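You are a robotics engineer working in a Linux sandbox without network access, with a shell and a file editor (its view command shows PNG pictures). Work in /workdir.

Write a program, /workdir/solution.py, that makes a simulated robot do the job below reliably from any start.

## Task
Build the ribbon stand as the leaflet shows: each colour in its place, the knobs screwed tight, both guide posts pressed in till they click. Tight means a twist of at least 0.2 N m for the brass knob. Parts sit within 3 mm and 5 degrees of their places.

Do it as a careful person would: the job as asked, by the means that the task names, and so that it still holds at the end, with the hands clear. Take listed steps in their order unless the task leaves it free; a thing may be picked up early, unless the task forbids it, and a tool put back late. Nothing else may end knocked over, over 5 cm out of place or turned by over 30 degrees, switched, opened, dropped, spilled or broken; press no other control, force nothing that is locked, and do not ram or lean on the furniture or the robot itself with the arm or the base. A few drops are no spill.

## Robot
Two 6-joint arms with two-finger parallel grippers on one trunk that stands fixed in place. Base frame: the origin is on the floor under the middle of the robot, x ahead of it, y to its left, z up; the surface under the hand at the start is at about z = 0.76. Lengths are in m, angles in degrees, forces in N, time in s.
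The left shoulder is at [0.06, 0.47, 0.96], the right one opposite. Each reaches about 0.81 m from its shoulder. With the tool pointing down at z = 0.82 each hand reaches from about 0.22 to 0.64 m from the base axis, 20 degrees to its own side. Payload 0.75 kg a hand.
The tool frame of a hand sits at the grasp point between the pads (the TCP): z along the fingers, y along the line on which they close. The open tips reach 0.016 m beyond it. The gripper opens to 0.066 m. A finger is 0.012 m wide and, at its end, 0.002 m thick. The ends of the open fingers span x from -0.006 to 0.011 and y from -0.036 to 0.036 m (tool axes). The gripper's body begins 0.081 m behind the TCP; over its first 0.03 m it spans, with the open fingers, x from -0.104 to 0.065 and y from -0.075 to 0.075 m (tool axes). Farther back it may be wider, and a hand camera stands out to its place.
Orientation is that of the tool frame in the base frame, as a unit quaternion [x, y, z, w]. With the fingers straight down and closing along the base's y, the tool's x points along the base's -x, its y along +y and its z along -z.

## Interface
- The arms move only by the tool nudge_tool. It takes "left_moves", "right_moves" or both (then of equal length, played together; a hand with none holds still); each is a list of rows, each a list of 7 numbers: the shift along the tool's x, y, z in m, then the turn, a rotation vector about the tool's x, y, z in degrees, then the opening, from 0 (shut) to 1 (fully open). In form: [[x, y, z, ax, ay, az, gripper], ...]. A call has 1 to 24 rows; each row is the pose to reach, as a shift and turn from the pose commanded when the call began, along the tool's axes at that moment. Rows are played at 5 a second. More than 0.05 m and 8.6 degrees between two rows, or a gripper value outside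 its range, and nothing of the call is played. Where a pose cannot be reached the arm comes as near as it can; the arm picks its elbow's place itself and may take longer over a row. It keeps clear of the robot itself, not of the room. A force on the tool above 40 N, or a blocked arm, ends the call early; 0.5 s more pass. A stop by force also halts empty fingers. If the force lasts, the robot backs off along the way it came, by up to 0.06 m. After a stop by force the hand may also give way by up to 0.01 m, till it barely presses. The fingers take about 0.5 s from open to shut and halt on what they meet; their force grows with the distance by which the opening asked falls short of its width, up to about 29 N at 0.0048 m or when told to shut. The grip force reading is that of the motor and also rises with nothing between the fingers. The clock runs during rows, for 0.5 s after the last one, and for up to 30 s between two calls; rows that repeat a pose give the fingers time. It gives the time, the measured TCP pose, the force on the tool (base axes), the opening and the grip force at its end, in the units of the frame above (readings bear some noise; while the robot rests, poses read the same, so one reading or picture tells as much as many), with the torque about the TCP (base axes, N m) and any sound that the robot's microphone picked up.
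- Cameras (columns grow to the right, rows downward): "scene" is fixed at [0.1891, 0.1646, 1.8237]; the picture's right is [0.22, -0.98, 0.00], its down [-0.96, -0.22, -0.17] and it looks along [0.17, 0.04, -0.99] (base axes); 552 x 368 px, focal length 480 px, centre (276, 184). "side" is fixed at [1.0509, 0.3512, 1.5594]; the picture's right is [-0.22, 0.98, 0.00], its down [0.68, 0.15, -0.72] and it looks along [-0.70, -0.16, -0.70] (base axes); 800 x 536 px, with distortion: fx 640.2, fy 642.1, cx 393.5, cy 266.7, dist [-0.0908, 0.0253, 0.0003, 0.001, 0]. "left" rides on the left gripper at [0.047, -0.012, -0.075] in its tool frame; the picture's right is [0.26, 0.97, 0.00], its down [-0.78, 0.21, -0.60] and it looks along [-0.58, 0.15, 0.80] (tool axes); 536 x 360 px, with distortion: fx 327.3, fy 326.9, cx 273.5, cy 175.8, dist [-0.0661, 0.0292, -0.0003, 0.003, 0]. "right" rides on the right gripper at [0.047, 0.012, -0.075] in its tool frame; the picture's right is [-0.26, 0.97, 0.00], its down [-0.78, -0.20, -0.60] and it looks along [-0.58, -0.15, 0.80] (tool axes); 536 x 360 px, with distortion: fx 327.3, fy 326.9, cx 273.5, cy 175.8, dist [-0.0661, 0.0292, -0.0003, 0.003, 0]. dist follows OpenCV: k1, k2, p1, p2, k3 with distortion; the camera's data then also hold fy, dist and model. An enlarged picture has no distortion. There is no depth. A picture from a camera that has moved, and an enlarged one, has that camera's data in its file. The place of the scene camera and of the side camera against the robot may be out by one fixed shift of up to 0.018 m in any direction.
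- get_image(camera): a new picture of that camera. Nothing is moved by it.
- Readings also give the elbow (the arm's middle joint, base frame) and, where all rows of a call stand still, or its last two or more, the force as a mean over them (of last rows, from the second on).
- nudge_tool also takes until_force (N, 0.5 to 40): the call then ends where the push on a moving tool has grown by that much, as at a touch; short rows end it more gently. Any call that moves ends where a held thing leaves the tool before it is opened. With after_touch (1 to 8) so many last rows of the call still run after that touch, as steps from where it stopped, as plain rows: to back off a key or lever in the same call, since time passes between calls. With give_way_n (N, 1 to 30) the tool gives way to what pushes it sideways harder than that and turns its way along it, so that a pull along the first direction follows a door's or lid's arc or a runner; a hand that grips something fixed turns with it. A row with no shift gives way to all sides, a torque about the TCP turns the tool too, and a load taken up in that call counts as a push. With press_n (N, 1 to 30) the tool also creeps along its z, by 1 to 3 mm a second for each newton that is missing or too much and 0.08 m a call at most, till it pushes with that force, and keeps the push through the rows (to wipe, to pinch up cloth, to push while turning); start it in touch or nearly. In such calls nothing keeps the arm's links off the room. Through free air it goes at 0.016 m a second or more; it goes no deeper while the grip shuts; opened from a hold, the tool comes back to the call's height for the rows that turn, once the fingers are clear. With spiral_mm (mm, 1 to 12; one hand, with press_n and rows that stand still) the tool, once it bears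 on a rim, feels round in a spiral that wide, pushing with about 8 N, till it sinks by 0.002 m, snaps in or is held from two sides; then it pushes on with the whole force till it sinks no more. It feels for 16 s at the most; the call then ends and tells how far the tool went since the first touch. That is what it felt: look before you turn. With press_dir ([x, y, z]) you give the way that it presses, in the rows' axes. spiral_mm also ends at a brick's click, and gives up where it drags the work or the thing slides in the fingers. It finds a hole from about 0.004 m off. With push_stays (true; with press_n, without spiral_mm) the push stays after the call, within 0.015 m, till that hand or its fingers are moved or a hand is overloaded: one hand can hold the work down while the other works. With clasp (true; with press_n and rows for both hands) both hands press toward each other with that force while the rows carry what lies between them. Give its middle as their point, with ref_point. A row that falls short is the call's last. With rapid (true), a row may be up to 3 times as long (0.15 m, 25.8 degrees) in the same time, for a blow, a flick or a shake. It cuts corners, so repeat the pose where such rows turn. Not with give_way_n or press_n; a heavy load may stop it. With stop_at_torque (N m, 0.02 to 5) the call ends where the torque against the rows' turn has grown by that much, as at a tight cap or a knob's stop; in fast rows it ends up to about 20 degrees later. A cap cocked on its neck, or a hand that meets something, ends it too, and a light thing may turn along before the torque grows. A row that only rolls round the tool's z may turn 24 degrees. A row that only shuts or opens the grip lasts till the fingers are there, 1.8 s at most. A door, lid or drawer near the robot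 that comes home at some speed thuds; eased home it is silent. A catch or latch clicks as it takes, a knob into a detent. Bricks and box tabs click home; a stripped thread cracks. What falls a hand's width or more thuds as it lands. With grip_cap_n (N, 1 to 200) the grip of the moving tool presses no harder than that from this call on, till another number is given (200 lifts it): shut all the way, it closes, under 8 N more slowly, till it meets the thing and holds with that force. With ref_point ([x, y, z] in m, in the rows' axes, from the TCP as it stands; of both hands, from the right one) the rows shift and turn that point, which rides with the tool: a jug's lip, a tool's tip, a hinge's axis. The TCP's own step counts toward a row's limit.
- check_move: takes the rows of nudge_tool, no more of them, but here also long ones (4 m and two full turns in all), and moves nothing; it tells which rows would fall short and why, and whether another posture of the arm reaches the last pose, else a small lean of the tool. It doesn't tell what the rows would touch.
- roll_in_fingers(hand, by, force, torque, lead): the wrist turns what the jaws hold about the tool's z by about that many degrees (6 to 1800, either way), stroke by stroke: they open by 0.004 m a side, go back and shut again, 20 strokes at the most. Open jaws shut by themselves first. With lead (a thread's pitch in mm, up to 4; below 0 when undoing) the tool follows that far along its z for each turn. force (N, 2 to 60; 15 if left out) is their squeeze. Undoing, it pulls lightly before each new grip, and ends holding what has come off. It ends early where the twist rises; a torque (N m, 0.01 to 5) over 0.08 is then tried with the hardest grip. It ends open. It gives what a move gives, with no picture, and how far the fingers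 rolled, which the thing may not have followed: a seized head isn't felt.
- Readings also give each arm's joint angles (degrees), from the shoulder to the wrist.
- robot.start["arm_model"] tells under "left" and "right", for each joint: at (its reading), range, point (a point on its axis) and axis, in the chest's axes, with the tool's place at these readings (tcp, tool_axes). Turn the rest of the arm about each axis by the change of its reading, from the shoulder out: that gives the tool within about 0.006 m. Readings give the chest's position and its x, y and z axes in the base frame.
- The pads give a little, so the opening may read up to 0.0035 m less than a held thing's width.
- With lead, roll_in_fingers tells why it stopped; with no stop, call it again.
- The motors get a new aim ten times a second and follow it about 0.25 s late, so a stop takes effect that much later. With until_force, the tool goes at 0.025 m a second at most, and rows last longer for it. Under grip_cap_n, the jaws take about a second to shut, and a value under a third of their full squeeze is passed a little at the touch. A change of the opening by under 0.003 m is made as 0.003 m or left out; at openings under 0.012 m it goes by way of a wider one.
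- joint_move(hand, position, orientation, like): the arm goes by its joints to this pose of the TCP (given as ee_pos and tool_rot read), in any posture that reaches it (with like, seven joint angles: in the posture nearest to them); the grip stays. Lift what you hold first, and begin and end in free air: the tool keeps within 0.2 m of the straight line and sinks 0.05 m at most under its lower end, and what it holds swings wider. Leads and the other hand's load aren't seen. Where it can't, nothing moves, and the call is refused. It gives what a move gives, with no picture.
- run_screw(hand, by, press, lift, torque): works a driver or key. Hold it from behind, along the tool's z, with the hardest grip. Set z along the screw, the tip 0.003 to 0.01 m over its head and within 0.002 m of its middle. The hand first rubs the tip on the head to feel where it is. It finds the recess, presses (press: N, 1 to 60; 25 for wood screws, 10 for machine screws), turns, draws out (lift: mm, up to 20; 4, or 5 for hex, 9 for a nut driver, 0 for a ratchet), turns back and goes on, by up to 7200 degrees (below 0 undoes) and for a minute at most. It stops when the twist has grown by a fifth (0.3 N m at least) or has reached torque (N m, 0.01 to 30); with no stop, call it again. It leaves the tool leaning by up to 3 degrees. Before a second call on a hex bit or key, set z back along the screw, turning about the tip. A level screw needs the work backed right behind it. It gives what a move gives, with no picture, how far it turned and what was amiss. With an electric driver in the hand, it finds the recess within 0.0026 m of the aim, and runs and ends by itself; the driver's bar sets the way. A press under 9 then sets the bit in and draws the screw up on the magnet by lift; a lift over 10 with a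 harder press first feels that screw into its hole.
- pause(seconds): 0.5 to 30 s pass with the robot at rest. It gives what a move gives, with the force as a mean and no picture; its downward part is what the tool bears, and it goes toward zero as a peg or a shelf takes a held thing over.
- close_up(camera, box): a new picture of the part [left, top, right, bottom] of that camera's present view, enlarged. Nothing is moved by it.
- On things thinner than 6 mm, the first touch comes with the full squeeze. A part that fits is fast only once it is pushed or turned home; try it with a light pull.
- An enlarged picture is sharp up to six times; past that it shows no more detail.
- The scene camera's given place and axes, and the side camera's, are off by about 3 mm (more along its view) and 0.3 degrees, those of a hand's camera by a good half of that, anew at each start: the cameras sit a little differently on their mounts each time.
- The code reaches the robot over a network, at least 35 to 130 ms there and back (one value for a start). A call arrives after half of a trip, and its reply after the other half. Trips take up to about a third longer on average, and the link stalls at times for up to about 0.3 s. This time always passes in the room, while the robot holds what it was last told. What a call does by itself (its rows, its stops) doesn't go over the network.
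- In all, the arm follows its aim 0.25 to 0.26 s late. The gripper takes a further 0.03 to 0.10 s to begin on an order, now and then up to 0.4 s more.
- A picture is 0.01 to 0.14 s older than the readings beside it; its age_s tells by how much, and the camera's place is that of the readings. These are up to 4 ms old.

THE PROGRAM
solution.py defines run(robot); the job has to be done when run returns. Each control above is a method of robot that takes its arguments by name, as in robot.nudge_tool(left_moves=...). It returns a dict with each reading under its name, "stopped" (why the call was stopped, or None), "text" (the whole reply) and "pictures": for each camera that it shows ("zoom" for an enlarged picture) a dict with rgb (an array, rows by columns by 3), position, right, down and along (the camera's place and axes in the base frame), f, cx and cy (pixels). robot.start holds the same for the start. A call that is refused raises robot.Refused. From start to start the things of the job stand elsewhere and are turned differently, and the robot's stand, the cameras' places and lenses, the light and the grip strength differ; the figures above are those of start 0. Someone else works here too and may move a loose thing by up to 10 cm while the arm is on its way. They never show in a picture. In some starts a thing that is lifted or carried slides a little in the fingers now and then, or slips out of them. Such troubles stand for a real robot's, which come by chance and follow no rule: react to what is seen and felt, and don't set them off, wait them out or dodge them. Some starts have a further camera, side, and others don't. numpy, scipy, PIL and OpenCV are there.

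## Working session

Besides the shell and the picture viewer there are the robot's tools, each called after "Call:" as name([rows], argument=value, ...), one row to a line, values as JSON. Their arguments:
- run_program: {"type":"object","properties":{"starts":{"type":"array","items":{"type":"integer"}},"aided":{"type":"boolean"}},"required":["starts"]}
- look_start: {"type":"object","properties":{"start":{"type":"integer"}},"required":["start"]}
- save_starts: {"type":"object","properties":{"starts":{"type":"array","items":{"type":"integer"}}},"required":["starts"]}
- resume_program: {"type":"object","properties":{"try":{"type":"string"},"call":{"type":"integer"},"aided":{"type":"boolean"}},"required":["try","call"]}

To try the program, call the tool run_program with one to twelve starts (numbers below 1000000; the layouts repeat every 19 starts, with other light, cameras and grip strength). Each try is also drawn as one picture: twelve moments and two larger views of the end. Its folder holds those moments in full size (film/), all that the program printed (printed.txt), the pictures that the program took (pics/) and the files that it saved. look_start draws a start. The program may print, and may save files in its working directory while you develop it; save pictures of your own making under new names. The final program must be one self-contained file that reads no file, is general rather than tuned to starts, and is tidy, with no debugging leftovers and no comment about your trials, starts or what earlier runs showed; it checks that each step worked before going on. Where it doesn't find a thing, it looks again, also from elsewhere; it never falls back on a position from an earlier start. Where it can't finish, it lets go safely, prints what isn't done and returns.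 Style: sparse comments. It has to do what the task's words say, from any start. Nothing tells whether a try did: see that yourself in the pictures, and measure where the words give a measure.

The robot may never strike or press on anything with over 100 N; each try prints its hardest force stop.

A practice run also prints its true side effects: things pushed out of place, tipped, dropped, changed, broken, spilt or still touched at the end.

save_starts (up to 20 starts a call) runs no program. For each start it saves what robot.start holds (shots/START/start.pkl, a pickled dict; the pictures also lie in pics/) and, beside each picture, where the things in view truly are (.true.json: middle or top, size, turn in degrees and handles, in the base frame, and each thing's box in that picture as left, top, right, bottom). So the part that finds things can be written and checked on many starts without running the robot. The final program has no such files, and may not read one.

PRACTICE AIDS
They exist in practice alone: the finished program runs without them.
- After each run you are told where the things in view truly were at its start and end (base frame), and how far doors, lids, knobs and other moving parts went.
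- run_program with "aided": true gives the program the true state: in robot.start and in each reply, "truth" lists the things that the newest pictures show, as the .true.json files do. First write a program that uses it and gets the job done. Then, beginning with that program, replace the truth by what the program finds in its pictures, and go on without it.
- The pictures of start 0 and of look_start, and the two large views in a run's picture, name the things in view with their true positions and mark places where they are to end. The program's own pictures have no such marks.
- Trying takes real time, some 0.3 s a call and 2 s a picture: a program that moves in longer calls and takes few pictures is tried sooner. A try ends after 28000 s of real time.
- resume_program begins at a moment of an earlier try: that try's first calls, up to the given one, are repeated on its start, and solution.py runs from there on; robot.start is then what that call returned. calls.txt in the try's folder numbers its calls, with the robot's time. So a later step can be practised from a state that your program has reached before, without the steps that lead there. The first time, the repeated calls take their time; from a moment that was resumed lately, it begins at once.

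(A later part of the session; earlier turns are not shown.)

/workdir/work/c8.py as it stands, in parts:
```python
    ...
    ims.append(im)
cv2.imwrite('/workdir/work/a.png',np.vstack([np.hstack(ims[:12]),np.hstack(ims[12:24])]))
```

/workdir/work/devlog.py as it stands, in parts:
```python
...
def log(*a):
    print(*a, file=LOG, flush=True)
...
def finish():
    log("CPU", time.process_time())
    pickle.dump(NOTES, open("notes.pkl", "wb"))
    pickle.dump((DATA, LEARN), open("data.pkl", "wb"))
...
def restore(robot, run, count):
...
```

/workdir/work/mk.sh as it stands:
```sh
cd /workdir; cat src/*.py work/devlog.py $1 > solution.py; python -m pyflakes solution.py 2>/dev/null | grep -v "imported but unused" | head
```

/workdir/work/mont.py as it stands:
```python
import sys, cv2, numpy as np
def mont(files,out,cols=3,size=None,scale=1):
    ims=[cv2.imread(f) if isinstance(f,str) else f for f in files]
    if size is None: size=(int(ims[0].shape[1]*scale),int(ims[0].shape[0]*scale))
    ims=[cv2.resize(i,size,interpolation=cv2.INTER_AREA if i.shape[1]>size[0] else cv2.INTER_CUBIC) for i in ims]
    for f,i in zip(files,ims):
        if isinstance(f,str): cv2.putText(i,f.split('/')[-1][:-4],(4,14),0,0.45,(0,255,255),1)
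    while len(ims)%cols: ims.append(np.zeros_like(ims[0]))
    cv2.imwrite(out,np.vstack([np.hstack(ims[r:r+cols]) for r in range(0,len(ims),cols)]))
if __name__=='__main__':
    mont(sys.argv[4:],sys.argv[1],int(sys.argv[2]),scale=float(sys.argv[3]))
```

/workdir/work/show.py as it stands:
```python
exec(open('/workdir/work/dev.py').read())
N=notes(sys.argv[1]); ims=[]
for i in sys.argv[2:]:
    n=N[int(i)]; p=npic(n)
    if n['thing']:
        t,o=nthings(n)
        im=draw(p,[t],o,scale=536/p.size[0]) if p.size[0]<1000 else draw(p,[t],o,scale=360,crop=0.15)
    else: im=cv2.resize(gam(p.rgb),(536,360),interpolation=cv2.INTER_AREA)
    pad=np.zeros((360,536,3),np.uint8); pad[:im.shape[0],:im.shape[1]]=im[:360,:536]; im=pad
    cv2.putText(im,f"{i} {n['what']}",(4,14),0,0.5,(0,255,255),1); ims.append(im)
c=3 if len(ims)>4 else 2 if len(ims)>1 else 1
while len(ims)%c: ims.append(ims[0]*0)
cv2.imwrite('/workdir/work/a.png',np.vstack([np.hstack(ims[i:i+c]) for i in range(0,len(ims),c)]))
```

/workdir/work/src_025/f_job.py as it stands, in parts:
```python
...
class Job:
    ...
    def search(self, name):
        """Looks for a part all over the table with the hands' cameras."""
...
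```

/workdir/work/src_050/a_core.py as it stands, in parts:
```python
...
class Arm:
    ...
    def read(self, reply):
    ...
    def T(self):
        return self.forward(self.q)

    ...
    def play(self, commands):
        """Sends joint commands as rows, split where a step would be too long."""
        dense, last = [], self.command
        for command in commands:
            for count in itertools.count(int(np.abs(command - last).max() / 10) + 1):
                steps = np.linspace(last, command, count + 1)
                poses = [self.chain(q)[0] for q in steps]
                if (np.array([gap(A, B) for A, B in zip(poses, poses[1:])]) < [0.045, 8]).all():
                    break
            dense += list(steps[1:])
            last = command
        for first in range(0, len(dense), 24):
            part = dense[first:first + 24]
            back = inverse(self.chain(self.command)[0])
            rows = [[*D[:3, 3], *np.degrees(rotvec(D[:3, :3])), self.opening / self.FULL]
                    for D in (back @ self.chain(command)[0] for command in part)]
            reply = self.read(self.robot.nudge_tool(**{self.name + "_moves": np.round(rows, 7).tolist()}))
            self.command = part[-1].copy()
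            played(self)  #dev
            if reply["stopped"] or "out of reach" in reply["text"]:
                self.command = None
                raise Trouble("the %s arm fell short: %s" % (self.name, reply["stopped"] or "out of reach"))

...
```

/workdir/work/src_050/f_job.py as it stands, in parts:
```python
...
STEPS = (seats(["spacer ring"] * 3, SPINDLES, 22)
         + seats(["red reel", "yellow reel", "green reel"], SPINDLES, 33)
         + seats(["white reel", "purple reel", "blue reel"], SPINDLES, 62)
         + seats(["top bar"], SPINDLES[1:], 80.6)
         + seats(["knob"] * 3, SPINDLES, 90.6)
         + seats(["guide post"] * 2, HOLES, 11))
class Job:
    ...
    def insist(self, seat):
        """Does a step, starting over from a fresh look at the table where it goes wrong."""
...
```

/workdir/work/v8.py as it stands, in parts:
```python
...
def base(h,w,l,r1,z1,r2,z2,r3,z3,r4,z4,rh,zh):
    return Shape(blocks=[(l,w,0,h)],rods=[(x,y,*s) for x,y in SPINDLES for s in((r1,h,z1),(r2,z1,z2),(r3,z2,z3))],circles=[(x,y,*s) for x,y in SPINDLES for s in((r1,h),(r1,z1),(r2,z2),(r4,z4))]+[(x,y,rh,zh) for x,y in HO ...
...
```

Call:
run_program(starts=[2032,123457])

```text
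start 2032: the program ran to its end; ended at 2118 s after 1216 calls; force stops 0; side effects: none; picture: runs/051_start2032/film.png
truly, at the start (base frame, m): ribbon stand base middle [0.418, 0.205, 0.808], turned 162.0 degrees; spacer ring middle [0.346, 0.534, 0.773], turned -116.0 degrees; wide red reel middle [0.313, 0.622, 0.782], turned 45.0 degrees; narrow white reel middle [0.498, 0.033, 0.775], turned -107.0 degrees; spacer ring middle [0.298, 0.707, 0.765], turned -148.0 degrees; wide yellow reel middle [0.344, 0.461, 0.782], turned 2.0 degrees; narrow purple reel middle [0.32, -0.006, 0.776], turned -90.0 degrees; spacer ring middle [0.385, 0.392, 0.773], turned 112.0 degrees; wide green reel middle [0.412, 0.717, 0.774], turned 165.0 degrees; narrow blue reel middle [0.4, -0.006, 0.776], turned -90.0 degrees; top bar middle [0.452, 0.517, 0.781], turned -92.0 degrees; brass knob middle [0.344, -0.094, 0.778], turned 56.0 degrees; brass knob middle [0.302, -0.151, 0.778], turned -133.0 degrees; brass knob middle [0.48, -0.084, 0.778], turned -90.0 degrees; guide post middle [0.475, -0.176, 0.773], turned -147.0 degrees; guide post middle [0.377, -0.192, 0.768], turned 124.0 degrees
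truly, at the end (base frame, m): ribbon stand base middle [0.413, 0.209, 0.808], turned 162.0 degrees; spacer ring middle [0.484, 0.167, 0.787], turned -83.0 degrees; wide red reel middle [0.484, 0.167, 0.807], turned 46.0 degrees; narrow white reel middle [0.485, 0.166, 0.83], turned -35.0 degrees; spacer ring middle [0.33, 0.218, 0.787], turned 98.0 degrees; wide yellow reel middle [0.407, 0.192, 0.807], turned -59.0 degrees; narrow purple reel middle [0.407, 0.192, 0.83], turned -120.0 degrees; spacer ring middle [0.406, 0.192, 0.787], turned 127.0 degrees; wide green reel middle [0.33, 0.218, 0.807], turned 149.0 degrees; narrow blue reel middle [0.33, 0.218, 0.83], turned -59.0 degrees; top bar middle [0.406, 0.193, 0.845], turned -18.0 degrees; brass knob middle [0.485, 0.167, 0.86], turned -176.0 degrees; brass knob middle [0.407, 0.192, 0.86], turned 172.0 degrees; brass knob middle [0.329, 0.218, 0.86], turned -54.0 degrees; guide post middle [0.386, 0.26, 0.8], turned -8.0 degrees; guide post middle [0.464, 0.235, 0.8], turned 53.0 degrees
Trying again, as the red reel is not where it was seen
Trying again, as the top bar is not where it was seen
The ribbon stand is built.

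start 123457: the program ran to its end; ended at 1934 s after 1137 calls; force stops 0; side effects: none; picture: runs/051_start123457/film.png
truly, at the start (base frame, m): ribbon stand base middle [0.394, 0.234, 0.808], turned 143.0 degrees; spacer ring middle [0.4, 0.538, 0.773], turned -101.0 degrees; wide red reel middle [0.455, 0.675, 0.781], turned 5.0 degrees; narrow white reel middle [0.508, 0.004, 0.776], turned 96.0 degrees; spacer ring middle [0.288, 0.715, 0.765], turned -86.0 degrees; wide yellow reel middle [0.287, 0.45, 0.781], turned 55.0 degrees; narrow purple reel middle [0.294, 0.028, 0.776], turned -112.0 degrees; spacer ring middle [0.41, 0.433, 0.773], turned -87.0 degrees; wide green reel middle [0.303, 0.61, 0.782], turned -20.0 degrees; narrow blue reel middle [0.4, -0.006, 0.776], turned -90.0 degrees; top bar middle [0.46, 0.526, 0.781], turned -87.0 degrees; brass knob middle [0.298, -0.152, 0.778], turned 22.0 degrees; brass knob middle [0.379, -0.085, 0.778], turned 73.0 degrees; brass knob middle [0.315, -0.094, 0.778], turned 85.0 degrees; guide post middle [0.387, -0.139, 0.776], turned -134.0 degrees; guide post middle [0.475, -0.18, 0.772], turned -104.0 degrees
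truly, at the end (base frame, m): ribbon stand base middle [0.391, 0.238, 0.808], turned 144.0 degrees; spacer ring middle [0.381, 0.223, 0.787], turned 156.0 degrees; wide red reel middle [0.447, 0.175, 0.807], turned -132.0 degrees; narrow white reel middle [0.447, 0.175, 0.83], turned 97.0 degrees; spacer ring middle [0.447, 0.175, 0.787], turned 140.0 degrees; wide yellow reel middle [0.381, 0.223, 0.807], turned 6.0 degrees; narrow purple reel middle [0.381, 0.223, 0.83], turned -113.0 degrees; spacer ring middle [0.313, 0.271, 0.787], turned -176.0 degrees; wide green reel middle [0.313, 0.271, 0.807], turned -49.0 degrees; narrow blue reel middle [0.313, 0.271, 0.83], turned 152.0 degrees; top bar middle [0.381, 0.224, 0.845], turned 144.0 degrees; brass knob middle [0.314, 0.271, 0.86], turned 64.0 degrees; brass knob middle [0.38, 0.223, 0.86], turned 156.0 degrees; brass knob middle [0.447, 0.175, 0.86], turned 158.0 degrees; guide post middle [0.447, 0.246, 0.8], turned -63.0 degrees; guide post middle [0.381, 0.294, 0.8], turned 112.0 degrees
The ribbon stand is built.
```

```bash
cd /workdir; ls runs/050_start2032 runs/050_start2032/pics | tail -70; grep -n -A26 "STEP white" runs/051_start2032/log.txt | cut -c1-150 | tail -14; grep -h "fit white reel" runs/04[389]*/log.txt | wc -l; for f in runs/04[389]*/log.txt runs/051*/log.txt; do grep -B1 "^  seat" $f | grep "fit white" | awk '{print $5}' | tr '\n' ' '; done
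```

```text
612_zoom.json
612_zoom.png
613_zoom.json
613_zoom.png
617_zoom.json
617_zoom.png
620_zoom.json
620_zoom.png
623_zoom.json
623_zoom.png
634_scene.json
634_scene.png
635_zoom.json
635_zoom.png
636_zoom.json
636_zoom.png
637_zoom.json
637_zoom.png
638_zoom.json
638_zoom.png
639_zoom.json
639_zoom.png
640_zoom.json
640_zoom.png
641_zoom.json
641_zoom.png
642_zoom.json
642_zoom.png
643_zoom.json
643_zoom.png
644_zoom.json
644_zoom.png
645_zoom.json
645_zoom.png
649_zoom.json
649_zoom.png
652_zoom.json
652_zoom.png
655_zoom.json
655_zoom.png
666_scene.json
666_scene.png
667_zoom.json
667_zoom.png
668_zoom.json
668_zoom.png
669_zoom.json
669_zoom.png
670_zoom.json
670_zoom.png
671_zoom.json
671_zoom.png
672_zoom.json
672_zoom.png
673_zoom.json
673_zoom.png
674_zoom.json
674_zoom.png
675_zoom.json
675_zoom.png
676_zoom.json
676_zoom.png
677_zoom.json
677_zoom.png
681_zoom.json
681_zoom.png
684_zoom.json
684_zoom.png
687_zoom.json
687_zoom.png
205-  #74 held white reel 0.55 [ 0.3 -0.  -0.4] [-0.1  0.4  0. ] G [ 3.6 -0.  16.4] [-0.18 -0.   -0.98] w 54.1
206-  #75 fit base nan [0.  0.  0.1] [ 0.  -0.  -0.1] 
207-    settled 0 [0.26 0.12] above 5.5 askew -0.18
208-    sunk 2 above -1.1 beyond 0.19 [-7.5  5.2  0.5]
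209-  entered -7.1 [ 0.68  0.29 11.5 ]
210-    lowered [-0.12 -0.38  0.82]
211-    sunk 1 above 0.7 beyond -0.01 [-6.6  4.8  2.9]
212-  #76 fit base 0.67 [-0.2  0.   0.1] [-0.   0.   0.1] 
213-  #77 fit white reel 0.67 [ 0.3 -0.8  0.5] [-0.3 -0.3  0. ] 
214-  seat [-0.5   0.65  0.46] 0.4
215-STEP purple reel False
216-  SNAP 384 step 633.2 cpu 58
217-  plan 0 0.3
218-  #78 fit purple reel 0.71 [0.4 0.8 1.8] [-0.2 -1.   0. ] 
130
0.61 0.72 0.66 0.68 0.79 0.65 0.73 0.75 0.72 0.73 0.68 0.69 0.70 0.76 0.70 0.67 0.78 0.67 0.80 0.68 0.70 0.70 0.69 0.69 0.61 0.74 0.69 0.73 0.60 0.74 0.70 0.62 0.75 0.76 0.70 0.70 0.69 0.67 
```

```bash
cd /workdir; ls runs/050_start2032/pics | grep png | awk -F_ '$1>=330 && $1<=470' | tr '\n' ' '; echo; sed -n 335,412p runs/050_start2032/calls.txt | tr '\n' ';' | sed 's/nudge_tool/n/g'; cat work/dev.py
```

```text
331_zoom.png 335_zoom.png 353_zoom.png 356_zoom.png 359_zoom.png 362_zoom.png 373_zoom.png 376_zoom.png 394_zoom.png 406_scene.png 407_zoom.png 408_zoom.png 409_zoom.png 410_zoom.png 411_zoom.png 412_zoom.png 413_zoom.png 414_zoom.png 415_zoom.png 416_zoom.png 417_zoom.png 421_zoom.png 424_zoom.png 427_zoom.png 439_scene.png 440_zoom.png 441_zoom.png 442_zoom.png 443_zoom.png 444_zoom.png 445_zoom.png 446_zoom.png 447_zoom.png 448_zoom.png 449_zoom.png 450_zoom.png 454_zoom.png 457_zoom.png 460_zoom.png 
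335 558.6 s pause;336 558.7 s close_up;337 560.4 s n;338 561.4 s n;339 562.5 s n;340 563.5 s n;341 564.6 s n;342 565.7 s n;343 566.7 s n;344 567.8 s n;345 568.9 s n;346 569.9 s n;347 571.0 s n;348 572.0 s n;349 573.1 s n;350 574.0 s n;351 575.4 s n;352 577.3 s n;353 578.4 s pause;354 578.6 s close_up;355 579.8 s pause;356 580.7 s n;357 581.9 s n;358 583.6 s n;359 584.8 s pause;360 586.0 s n;361 591.5 s n;362 594.1 s n;363 595.0 s joint_move;364 595.9 s joint_move;365 596.0 s get_image;366 596.2 s close_up;367 596.3 s close_up;368 596.5 s close_up;369 596.6 s close_up;370 596.8 s close_up;371 597.0 s close_up;372 597.1 s close_up;373 597.3 s close_up;374 597.5 s close_up;375 597.6 s close_up;376 597.8 s close_up;377 605.5 s n;378 608.9 s n;379 610.0 s pause;380 610.2 s close_up;381 612.3 s n;382 613.5 s pause;383 613.6 s close_up;384 617.0 s n;385 618.2 s pause;386 618.4 s close_up;387 619.7 s pause;388 620.6 s n;389 621.8 s n;390 623.3 s n;391 624.4 s pause;392 625.7 s n;393 631.2 s n;394 633.6 s n;395 634.5 s joint_move;396 635.3 s joint_move;397 635.5 s get_image;398 635.6 s close_up;399 635.8 s close_up;400 635.9 s close_up;401 636.1 s close_up;402 636.3 s close_up;403 636.4 s close_up;404 636.6 s close_up;405 636.8 s close_up;406 637.0 s close_up;407 637.1 s close_up;408 637.3 s close_up;409 644.9 s n;410 648.4 s n;411 649.5 s pause;412 649.6 s close_up;import pickle,glob,sys,os
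for f in sorted(glob.glob('/workdir/src/*.py')): exec(compile(open(f).read(),f,'exec'))
np.set_printoptions(precision=2,suppress=True,linewidth=170)
sys.path.insert(0,'/workdir/work')
from mont import mont
def P(t):
    p=Picture.__new__(Picture); p.rgb,p.T,p.f,p.centre=t[:4]; p.given=p.T; p.arm=None; p.other_hands=[]; return p
def gam(a,g=0.8): return (255*(a[:,:,::-1]/255.)**g).astype(np.uint8).copy()
def grid(p,o,u,v,w,h,s=12,name=''):
    a,b=np.meshgrid(np.arange(-w*s//2,w*s//2)/s,-np.arange(-h*s//2,h*s//2)/s)
    im=gam(p.sample(p.project(o+(a[...,None]*u+b[...,None]*v)/1000)))
    ov=im.copy()
    for k in range(-100,101,5):
        c=(0,255,255) if k==0 else (0,255,0)
        x=w*s//2+k*s; y=h*s//2-k*s
        cv2.line(ov,(x,0),(x,h*s),c,1); cv2.line(ov,(0,y),(w*s,y),c,1)
    im=cv2.addWeighted(im,0.7,ov,0.3,0); cv2.putText(im,name,(4,14),0,0.5,(0,255,255),1)
    return im
import time, json
class FakeRobot:
    def __init__(s,start): s.start=start
def unpack(d,arms):
    p=Picture.__new__(Picture); p.rgb=cv2.imdecode(d['png'],1); p.T,p.given,p.f,p.centre=d['T'],d['given'],d['f'],d['centre']
    p.arm=arms.get(d['arm']); p.joints=d['joints']; p.opening=d['opening']; p.other_hands=[]; return p
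def load(k,cal=True):
    f=glob.glob(f'/workdir/runs/01[01]_start{190+k}/data.pkl')[0]
    d=pickle.load(open(f,'rb')); r=FakeRobot(d['start'])
    arms={n:Arm(r,n) for n in('left','right')}; O=Overhead(r)
    pics=[unpack(p,arms) for p in d['pics']]
    z=None
    if cal:
        c=pickle.load(open(f'/workdir/work/cal{k}.pkl','rb'))
        for n,a in arms.items(): a.offset,a.mount,a.shift=c[n]
        O.T=c['O']; z=c['z']
        for p in pics: p.T=p.arm.camera_pose(p) if p.arm else O.T
    return arms,O,pics,d['truth'],z
def log(*a): print(*a)
def draw(p,things,others=(),scale=1,crop=None,g=0.8):
    im=gam(p.rgb,g)
    o=np.zeros(2)
    if crop:
        c=p.project(things[0].middle); h=int(crop*p.f/np.linalg.norm(p.eye-things[0].middle)); o=np.round(c-h).astype(int)
        im=cv2.warpAffine(im,np.float32([[1,0,-o[0]],[0,1,-o[1]]]),(2*h,2*h)); scale=scale/(2*h)
    im=cv2.resize(im,None,fx=scale,fy=scale,interpolation=cv2.INTER_CUBIC)
    for t in things:
        pts,w=t.shape.edges(apply(inverse(t.T),p.eye)); pts=apply(t.T,pts); rays=unit(p.eye-pts)
        sight=pts[:,None]+SIGHT[:,None]*rays[:,None]
        seen=clearance(sight,[*things,*others],0.001).min(1)>-0.0002
        px=p.project(pts); hid=p.screened(pts)
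        for q,hh in zip(px[seen],hid[seen]):
            if np.abs(q).max()<1e4: cv2.circle(im,tuple((((q-o+0.5)*scale-0.5)*16).astype(int).tolist()),16,(0,0,255) if hh else (0,255,0),-1,cv2.LINE_AA,4)
    return im
def heard(*a): pass
def note(*a): pass
SHAPES={**{n:v[0] for n,v in KINDS.items()},'leaflet':LEAFLET,'platform':PLATFORM}
def offline(k):
    arms,O,pics,truth,z=load(k)
    j=Job.__new__(Job); j.left,j.right=arms['left'],arms['right']; j.world=w=World(z); j.base_seen_from=None; j.held={j.left:None,j.right:None}; j.arms=(j.left,j.right); j.holds={}; j.failed=[]; j.finder=None; j.as_found=[1]; j.last_seen=[]; j.doubtful=[]
    for n,T in pickle.load(open(f'/workdir/work/world{k}.pkl','rb')):
        t=Thing(n,SHAPES[n],T)
        if n=='leaflet': w.fixed.append(t)
        elif 'board' in n: w.boards.append(t)
        elif n=='base': w.base=t
        else: w.loose.append(t)
    return j
def notes(run):
    return pickle.load(open(glob.glob(f'/workdir/runs/{run}*/notes.pkl')[0],'rb'))
def npic(n):
    p=P((cv2.imdecode(n['jpg'],1),n['T'],n['f'],n['centre'])); p.other_hands=n.get('hands',[]); return p
def nthings(n):
    return Thing(n['thing'][0],SHAPES[n['thing'][0]],n['thing'][2]),[Thing(a,SHAPES[a],T) for a,T in n['others']]
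def played(*a): pass
def snapshot(*a): pass
def keep(*a): pass
def learned(*a): pass
def refpic(run):
    ref = pickle.load(open(glob.glob("/workdir/runs/%s*/ref.pkl" % run)[0], "rb"))
    r = Picture.__new__(Picture); r.__dict__.update(ref["d"]); r.rgb = cv2.imdecode(ref["jpg"], 1); return r
def snap(run, count):
    ref = pickle.load(open(glob.glob("/workdir/runs/%s*/ref.pkl" % run)[0], "rb"))
    G = globals()
    table = {n: v for n, v in G.items() if isinstance(v, Shape) or (isinstance(v, type) and n in ("Job", "Arm", "World", "Thing", "Hold", "Overhead", "Picture"))}
    table.update({"step%d" % k: s for k, s in enumerate(STEPS)}); table.update(robot=FakeRobot(ref["start"]), reference=refpic(run))
    class U(pickle.Unpickler):
        def persistent_load(self, n): return table[n]
    return U(open(glob.glob("/workdir/runs/%s*/snap%d.pkl" % (run, count))[0], "rb")).load()[0]
```

```bash
cd /workdir; python - <<'E'
import cv2,numpy as np
ims=[]
for k in (373,376,394,421,424,427):
    im=cv2.imread(f'runs/050_start2032/pics/{k}_zoom.png'); print(im.shape); im=cv2.resize(im,(536,360)); cv2.putText(im,str(k),(4,14),0,0.5,(0,255,255),1); ims.append(im)
cv2.imwrite('work/a.png',np.vstack([np.hstack(ims[:3]),np.hstack(ims[3:])]))
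E
cat runs/050_start2032/pics/394_zoom.json
```

```text
(357, 536, 3)
(357, 536, 3)
(357, 536, 3)
(357, 536, 3)
(357, 536, 3)
(357, 536, 3)
{"position": [0.4327, 0.1566, 0.9551], "right": [-0.0165, 0.9974, -0.0712], "down": [0.6487, 0.0649, 0.7583], "along": [0.7609, -0.0337, -0.648], "f": 310.7, "cx": 275.8, "cy": 174.2, "age_s": 0.048}
```

View /workdir/work/a.png

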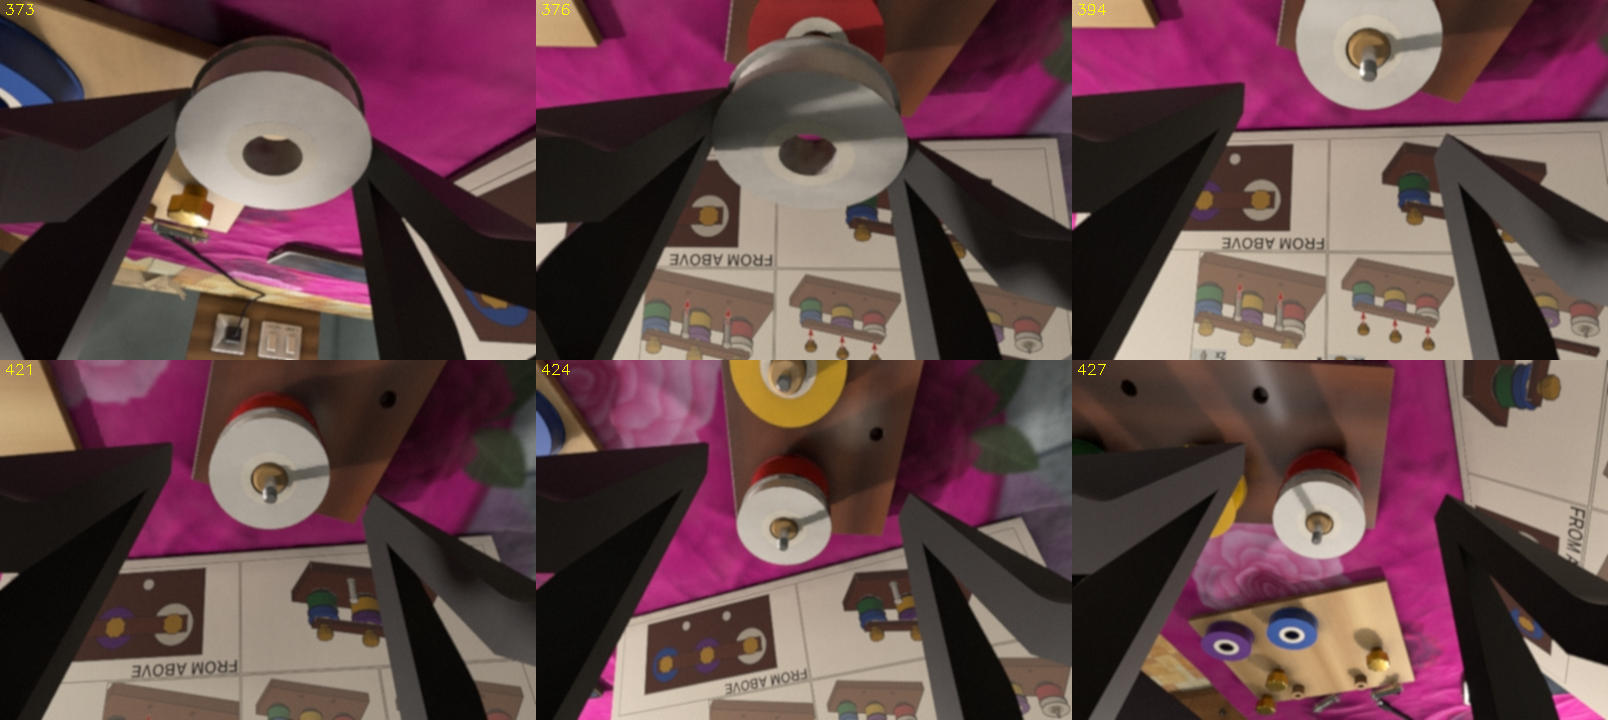

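```bash
cd /workdir; sed -n '/^def restore/,$p' work/devlog.py; grep -n "SNAP\|calibration\|^  seat\|fit base" runs/051_start2032/log.txt | head -40 | cut -c1-200; sed -n '/calibration/,+2p' runs/051_start2032/log.txt
```

```text
def restore(robot, run, count):
    ref = pickle.load(open("/workdir/runs/%s/ref.pkl" % run, "rb"))
    r = Picture.__new__(Picture); r.__dict__.update(ref["d"]); r.rgb = cv2.imdecode(ref["jpg"], 1)
    table = named(); table.update(robot=Counted(robot, count, ref["start"]), reference=r)
    class U(pickle.Unpickler):
        def persistent_load(self, n):
            return table[n]
    return U(open("/workdir/runs/%s/snap%d.pkl" % (run, count), "rb")).load()
1:calibration 5268 0.5 [ -0.57   0.01   0.31  -0.12   0.33  -2.25   0.67  -1.36  -1.19  -0.08   0.19   0.15   0.05   0.08   0.09   0.19   0.05   0.04   1.36  -2.22  -2.13  -0.44   0.87  -0.28
34:  SNAP 110 step 245.1 cpu 38
36:  #9 fit base 0.62 [-0.6 -0.1  3.3] [ 0.1  0.4 -0.1] 
47:  SNAP 131 fetched 287.7 cpu 40
49:  #17 fit base 0.74 [ 0.5 -0.2  0. ] [-0.  -0.   0.2] 
57:  #18 fit base 0.64 [-1.4  0.6 -0.1] [ 0.1  0.1 -0.1] 
59:  seat [-0.29 -0.49 -1.36] 0.7
61:  SNAP 147 step 309.9 cpu 41
72:  SNAP 162 fetched 328.9 cpu 42
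74:  #26 fit base 0.58 [ 0.1 -0.  -0.5] [ 0.1  0.2 -0.1] 
82:  #27 fit base 0.57 [-1.2  0.6  0.3] [-0.1 -0.  -0.1] 
84:  seat [-0.12 -0.21 -1.17] 0.1
86:  SNAP 180 step 351.8 cpu 43
96:  SNAP 195 fetched 373.2 cpu 44
98:  #34 fit base 0.51 [-0.9 -0.2 -0.5] [-0.1 -0.1 -0.1] 
106:  #35 fit base 0.53 [0.2 0.1 0. ] [ 0.1 -0.  -0. ] 
108:  seat [-0.63 -0.89 -0.84] 0.3
110:  SNAP 213 step 399.6 cpu 45
112:  #37 fit base 0.65 [ 0.1 -0.   1.2] [-0.2  0.1  0.1] 
116:  #40 fit base 0.73 [ 1.3  0.2 -2. ] [-0.1 -0.1 -0.1] 
118:  SNAP 241 step 426.1 cpu 48
119:  #41 fit base 0.64 [-1.2 -0.1  2.1] [0.2 0.1 0. ] 
135:  SNAP 274 fetched 486.4 cpu 54
137:  #51 fit base 0.78 [ 0.6 -0.3 -0.2] [-0.  -0.   0.2] 
144:  #52 fit base 0.60 [-0.1  0.1 -0.1] [-0.1  0.1 -0. ] 
146:  seat [ 0.32 -0.28 -0.45] 0.7
148:  SNAP 289 step 507.8 cpu 54
158:  SNAP 304 fetched 526.4 cpu 55
160:  #59 fit base 0.43 [ 0.   0.1 -0.6] [ 0.2  0.1 -0.2] 
167:  #60 fit base 0.55 [-1.2  0.9  0.1] [-0.  -0.  -0.1] 
169:  seat [ 0.27 -0.19  0.52] 0.8
171:  SNAP 318 step 545.8 cpu 55
180:  SNAP 334 fetched 566.7 cpu 56
182:  #66 fit base 0.44 [-0.7 -0.1 -0.5] [-0.1 -0.2 -0. ] 
189:  #67 fit base 0.49 [-0.5  0.3 -0.2] [ 0.   0.1 -0.3] 
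191:  seat [-0.32 -0.12 -0.33] 0.8
193:  SNAP 352 step 591.9 cpu 57
195:  #69 fit base 0.58 [0.3 0.4 0.7] [-0.1 -0.1  0.1] 
204:  SNAP 371 fetched 616.1 cpu 58
206:  #75 fit base nan [0.  0.  0.1] [ 0.  -0.  -0.1] 
calibration 5268 0.5 [ -0.57   0.01   0.31  -0.12   0.33  -2.25   0.67  -1.36  -1.19  -0.08   0.19   0.15   0.05   0.08   0.09   0.19   0.05   0.04   1.36  -2.22  -2.13  -0.44   0.87  -0.28
   0.03  -0.03  -0.03  -0.04  -0.09  -0.05  -1.15   6.76 -13.13   0.22   0.11   0.63  -2.44]
  #0 survey
```

```bash
cd /workdir; cat > work/cont3.py <<'E'

def run(robot):
    job, extra = restore(robot, "051_start2032", 352)
    for arm in job.arms:
        arm.read(robot.start); arm.command = None
    job.parked = set(job.arms)
    job.world.base.T[:2, 3] += [0.004, -0.004]
    job.world.loose = [t for t in job.world.loose if t.name != "white reel"]
    try:
        job.first = 7; job.insist(STEPS[6])
        print("done")
    except Exception:
        log(traceback.format_exc()); print(traceback.format_exc()[-300:])
    finish()
E
sh work/mk.sh work/cont3.py
```

```text
(no output)
```

Call:
resume_program(try="050_start2032", call=364)

```text
start 2032: the program ran to its end; ended at 703 s after 90 calls; force stops 0; side effects: none; picture: runs/052_start2032/film.png
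truly, at the start (base frame, m): ribbon stand base middle [0.418, 0.205, 0.808], turned 162.0 degrees; spacer ring middle [0.346, 0.534, 0.773], turned -116.0 degrees; wide red reel middle [0.313, 0.622, 0.782], turned 45.0 degrees; narrow white reel middle [0.498, 0.033, 0.775], turned -107.0 degrees; spacer ring middle [0.298, 0.707, 0.765], turned -148.0 degrees; wide yellow reel middle [0.344, 0.461, 0.782], turned 2.0 degrees; narrow purple reel middle [0.32, -0.006, 0.776], turned -90.0 degrees; spacer ring middle [0.385, 0.392, 0.773], turned 112.0 degrees; wide green reel middle [0.412, 0.717, 0.774], turned 165.0 degrees; narrow blue reel middle [0.4, -0.006, 0.776], turned -90.0 degrees; top bar middle [0.452, 0.517, 0.781], turned -92.0 degrees; brass knob middle [0.344, -0.094, 0.778], turned 56.0 degrees; brass knob middle [0.302, -0.151, 0.778], turned -133.0 degrees; brass knob middle [0.48, -0.084, 0.778], turned -90.0 degrees; guide post middle [0.475, -0.176, 0.773], turned -147.0 degrees; guide post middle [0.377, -0.192, 0.768], turned 124.0 degrees
truly, at the end (base frame, m): ribbon stand base middle [0.419, 0.204, 0.808], turned 161.0 degrees; spacer ring middle [0.492, 0.16, 0.787], turned -84.0 degrees; wide red reel middle [0.491, 0.161, 0.807], turned 46.0 degrees; narrow white reel middle [0.492, 0.16, 0.83], turned -34.0 degrees; spacer ring middle [0.335, 0.213, 0.787], turned 98.0 degrees; wide yellow reel middle [0.413, 0.187, 0.807], turned 31.0 degrees; narrow purple reel middle [0.32, -0.006, 0.776], turned -90.0 degrees; spacer ring middle [0.413, 0.187, 0.787], turned 141.0 degrees; wide green reel middle [0.335, 0.213, 0.807], turned 149.0 degrees; narrow blue reel middle [0.4, -0.006, 0.776], turned -90.0 degrees; top bar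 middle [0.452, 0.517, 0.781], turned -92.0 degrees; brass knob middle [0.344, -0.094, 0.778], turned 56.0 degrees; brass knob middle [0.302, -0.151, 0.778], turned -133.0 degrees; brass knob middle [0.48, -0.084, 0.778], turned -90.0 degrees; guide post middle [0.475, -0.176, 0.773], turned -147.0 degrees; guide post middle [0.377, -0.192, 0.768], turned 124.0 degrees
Trying again, as the white reel is not in its place
Trying again, as the white reel is not in its place
Trying again, as the white reel is not in its place
st recent call last):
  File "solution.py", line 2239, in run
    job.first = 7; job.insist(STEPS[6])
                   ~~~~~~~~~~^^^^^^^^^^
  File "solution.py", line 2121, in insist
    raise Trouble("the %s could not be fitted" % seat.name)
<run_path>.Trouble: the white reel could not be fitted
```

```bash
cd /workdir; cut -c1-160 runs/052_start2032/log.txt | head -24; OMP_NUM_THREADS=1 python work/show.py 052 2 3 6 7
```

```text
  #0 survey
  #1 fit base 0.79 [ 2.7  0.4 -1.8] [-0.1 -0.1  0.2] 
STEP white reel True
  SNAP 368 step 599.9 cpu 4
  #2 fit base 0.61 [ 0.4  0.3 -0.3] [ 0.6 -0.1  0.3] 
  #3 examined white reel 0.64 [0.53 0.64 0.65] [491. 166. 831.] 0.68 [0. 0. 0.] [0. 0. 0.] 
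  seat [1.37 0.47 4.22] 1.1
TROUBLE the white reel is not in its place
  #4 survey
  #5 fit base 0.73 [-0.4 -0.7 -0.7] [-0.2 -0.  -0.3] 
STEP white reel True
  SNAP 400 step 640.4 cpu 8
  #6 fit base 0.62 [0.4 0.5 0.7] [ 0.3 -0.   0.3] 
  #7 examined white reel 0.64 [0.53 0.63 0.65] [491. 166. 830.] 0.68 [0. 0. 0.] [0. 0. 0.] 
  seat [1.44 0.33 4.01] 1.2
TROUBLE the white reel is not in its place
  #8 survey
  #9 fit base 0.69 [-0.4 -0.7 -0.5] [-0.1 -0.1 -0.3] 
STEP white reel True
  SNAP 432 step 680.2 cpu 11
  #10 fit base 0.61 [0.4 0.7 0.3] [0.  0.  0.3] 
  #11 examined white reel 0.65 [0.54 0.63 0.67] [491. 165. 831.] 0.68 [0. 0. 0.] [0. 0. 0.] 
  seat [1.16 0.61 4.15] 1.2
TROUBLE the white reel is not in its place
```

View /workdir/work/a.png

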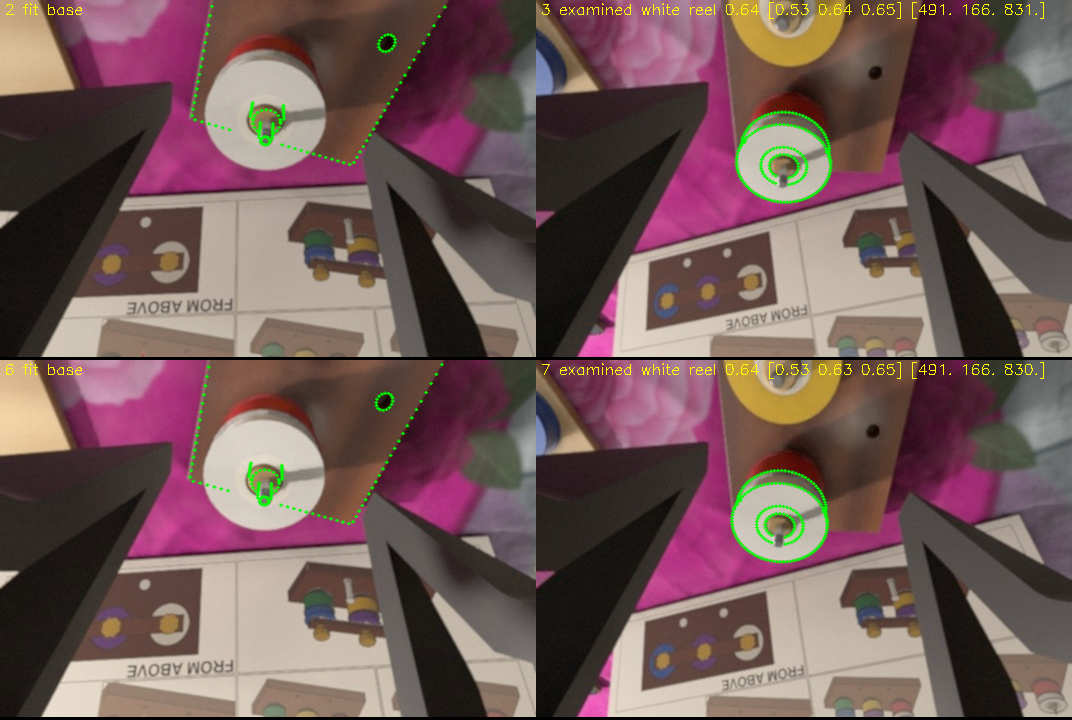

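```bash
cd /workdir; python - <<'E'
import glob,re,collections,numpy as np
np.set_printoptions(precision=1,suppress=True,linewidth=170)
S=collections.defaultdict(list); F=collections.defaultdict(list)
for f in sorted(glob.glob('runs/04[389]_*/log.txt')+glob.glob('runs/051_*/log.txt')):
    L=open(f).read().split('\n')
    for i,l in enumerate(L):
        if l.startswith('STEP'): name=' '.join(l.split()[1:-1])
        m=re.match(r'  seat \[(.*)\] (\S+)',l)
        if m:
            v=[float(x) for x in m[1].split()]+[float(m[2])]
            ex='examined' in L[i-1] or 'seat' in L[i-1]
            if ex: print(f[5:18],name,'EX',v)
            else:
                S[name].append(v); F[name].append(float(re.search(r' (\d\.\d\d) \[',L[i-1])[1]))
        if 'not in its place' in l: print(f[5:18],l,'|',L[i-2][:70],'|',L[i-1][:70])
for n,v in S.items():
    v=np.array(v); print(n,len(v),'z',np.percentile(v[:,2],[0,5,50,95,100]),'xy max',np.hypot(v[:,0],v[:,1]).max().round(1),'tilt',np.percentile(v[:,3],[50,95,100]),'support',min(F[n]),np.median(F[n]))
E
```

```text
043_start1977 TROUBLE the spacer ring is not in its place |   #34 fit base 0.70 [0.1 0.  0. ] [-0.2 -0.1  0. ]  |   #35 fit spacer ring 0.44 [ 0.4 -0.6 -0.6] [ 0.1 -0.3  0. ] 
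043_start1977 spacer ring EX [-0.24, -1.29, -0.68, 2.1]
043_start1982 TROUBLE the guide post is not in its place |   #146 fit base 0.70 [-0.2 -0.7 -0. ] [0.1 0.  0.1]  |   #147 fit guide post 0.31 [ 1.3 -0.6  3.2] [-0.6  1.7  0. ] 
043_start1990 knob EX [1.69, -0.5, -0.25, 3.1]
043_start1993 TROUBLE the guide post is not in its place |   #209 fit base 0.91 [-0.2  0.1 -0. ] [-0.  0.  0.]  |   #210 fit guide post 0.32 [ 0.1 -0.3  0.2] [ 0.  -1.8 -0. ] 
048_start1995 knob EX [4.41, -0.1, 0.65, 6.3]
048_start2008 knob EX [-0.96, -0.32, 1.12, 2.2]
049_start2023 blue reel EX [-0.99, 0.79, -14.04, 0.2]
spacer ring 113 z [-1.4 -1.1 -0.3  0.3  0.7] xy max 1.4 tilt [0.4 0.7 1.5] support 0.52 0.71
red reel 38 z [-0.6 -0.5  0.3  1.1  1.3] xy max 1.0 tilt [0.3 0.5 0.7] support 0.73 0.82
yellow reel 38 z [0.1 0.3 0.9 1.2 1.6] xy max 1.1 tilt [0.3 0.6 0.8] support 0.82 0.86
green reel 38 z [-0.7 -0.3  0.6  1.3  1.3] xy max 1.3 tilt [0.4 0.8 0.9] support 0.76 0.83
white reel 38 z [0.3 0.3 1.1 2.4 2.6] xy max 1.3 tilt [0.3 0.8 2.8] support 0.6 0.7
purple reel 38 z [-0.3  0.1  0.7  1.8  2.2] xy max 1.0 tilt [0.6 1.  1.2] support 0.74 0.85
blue reel 38 z [-0.3 -0.1  0.9  1.9  2.2] xy max 1.3 tilt [0.6 1.1 2. ] support 0.76 0.885
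top bar 38 z [-0.4 -0.3  0.4  1.2  1.5] xy max 1.3 tilt [0.9 1.8 2.4] support 0.68 0.785
knob 114 z [-1.7 -0.8  0.1  1.3  1.7] xy max 0.9 tilt [0.5 1.  1.3] support 0.53 0.69
guide post 150 z [-1.8 -0.7  0.6  2.   2.8] xy max 0.9 tilt [1.  1.9 2.3] support 0.55 0.73
```

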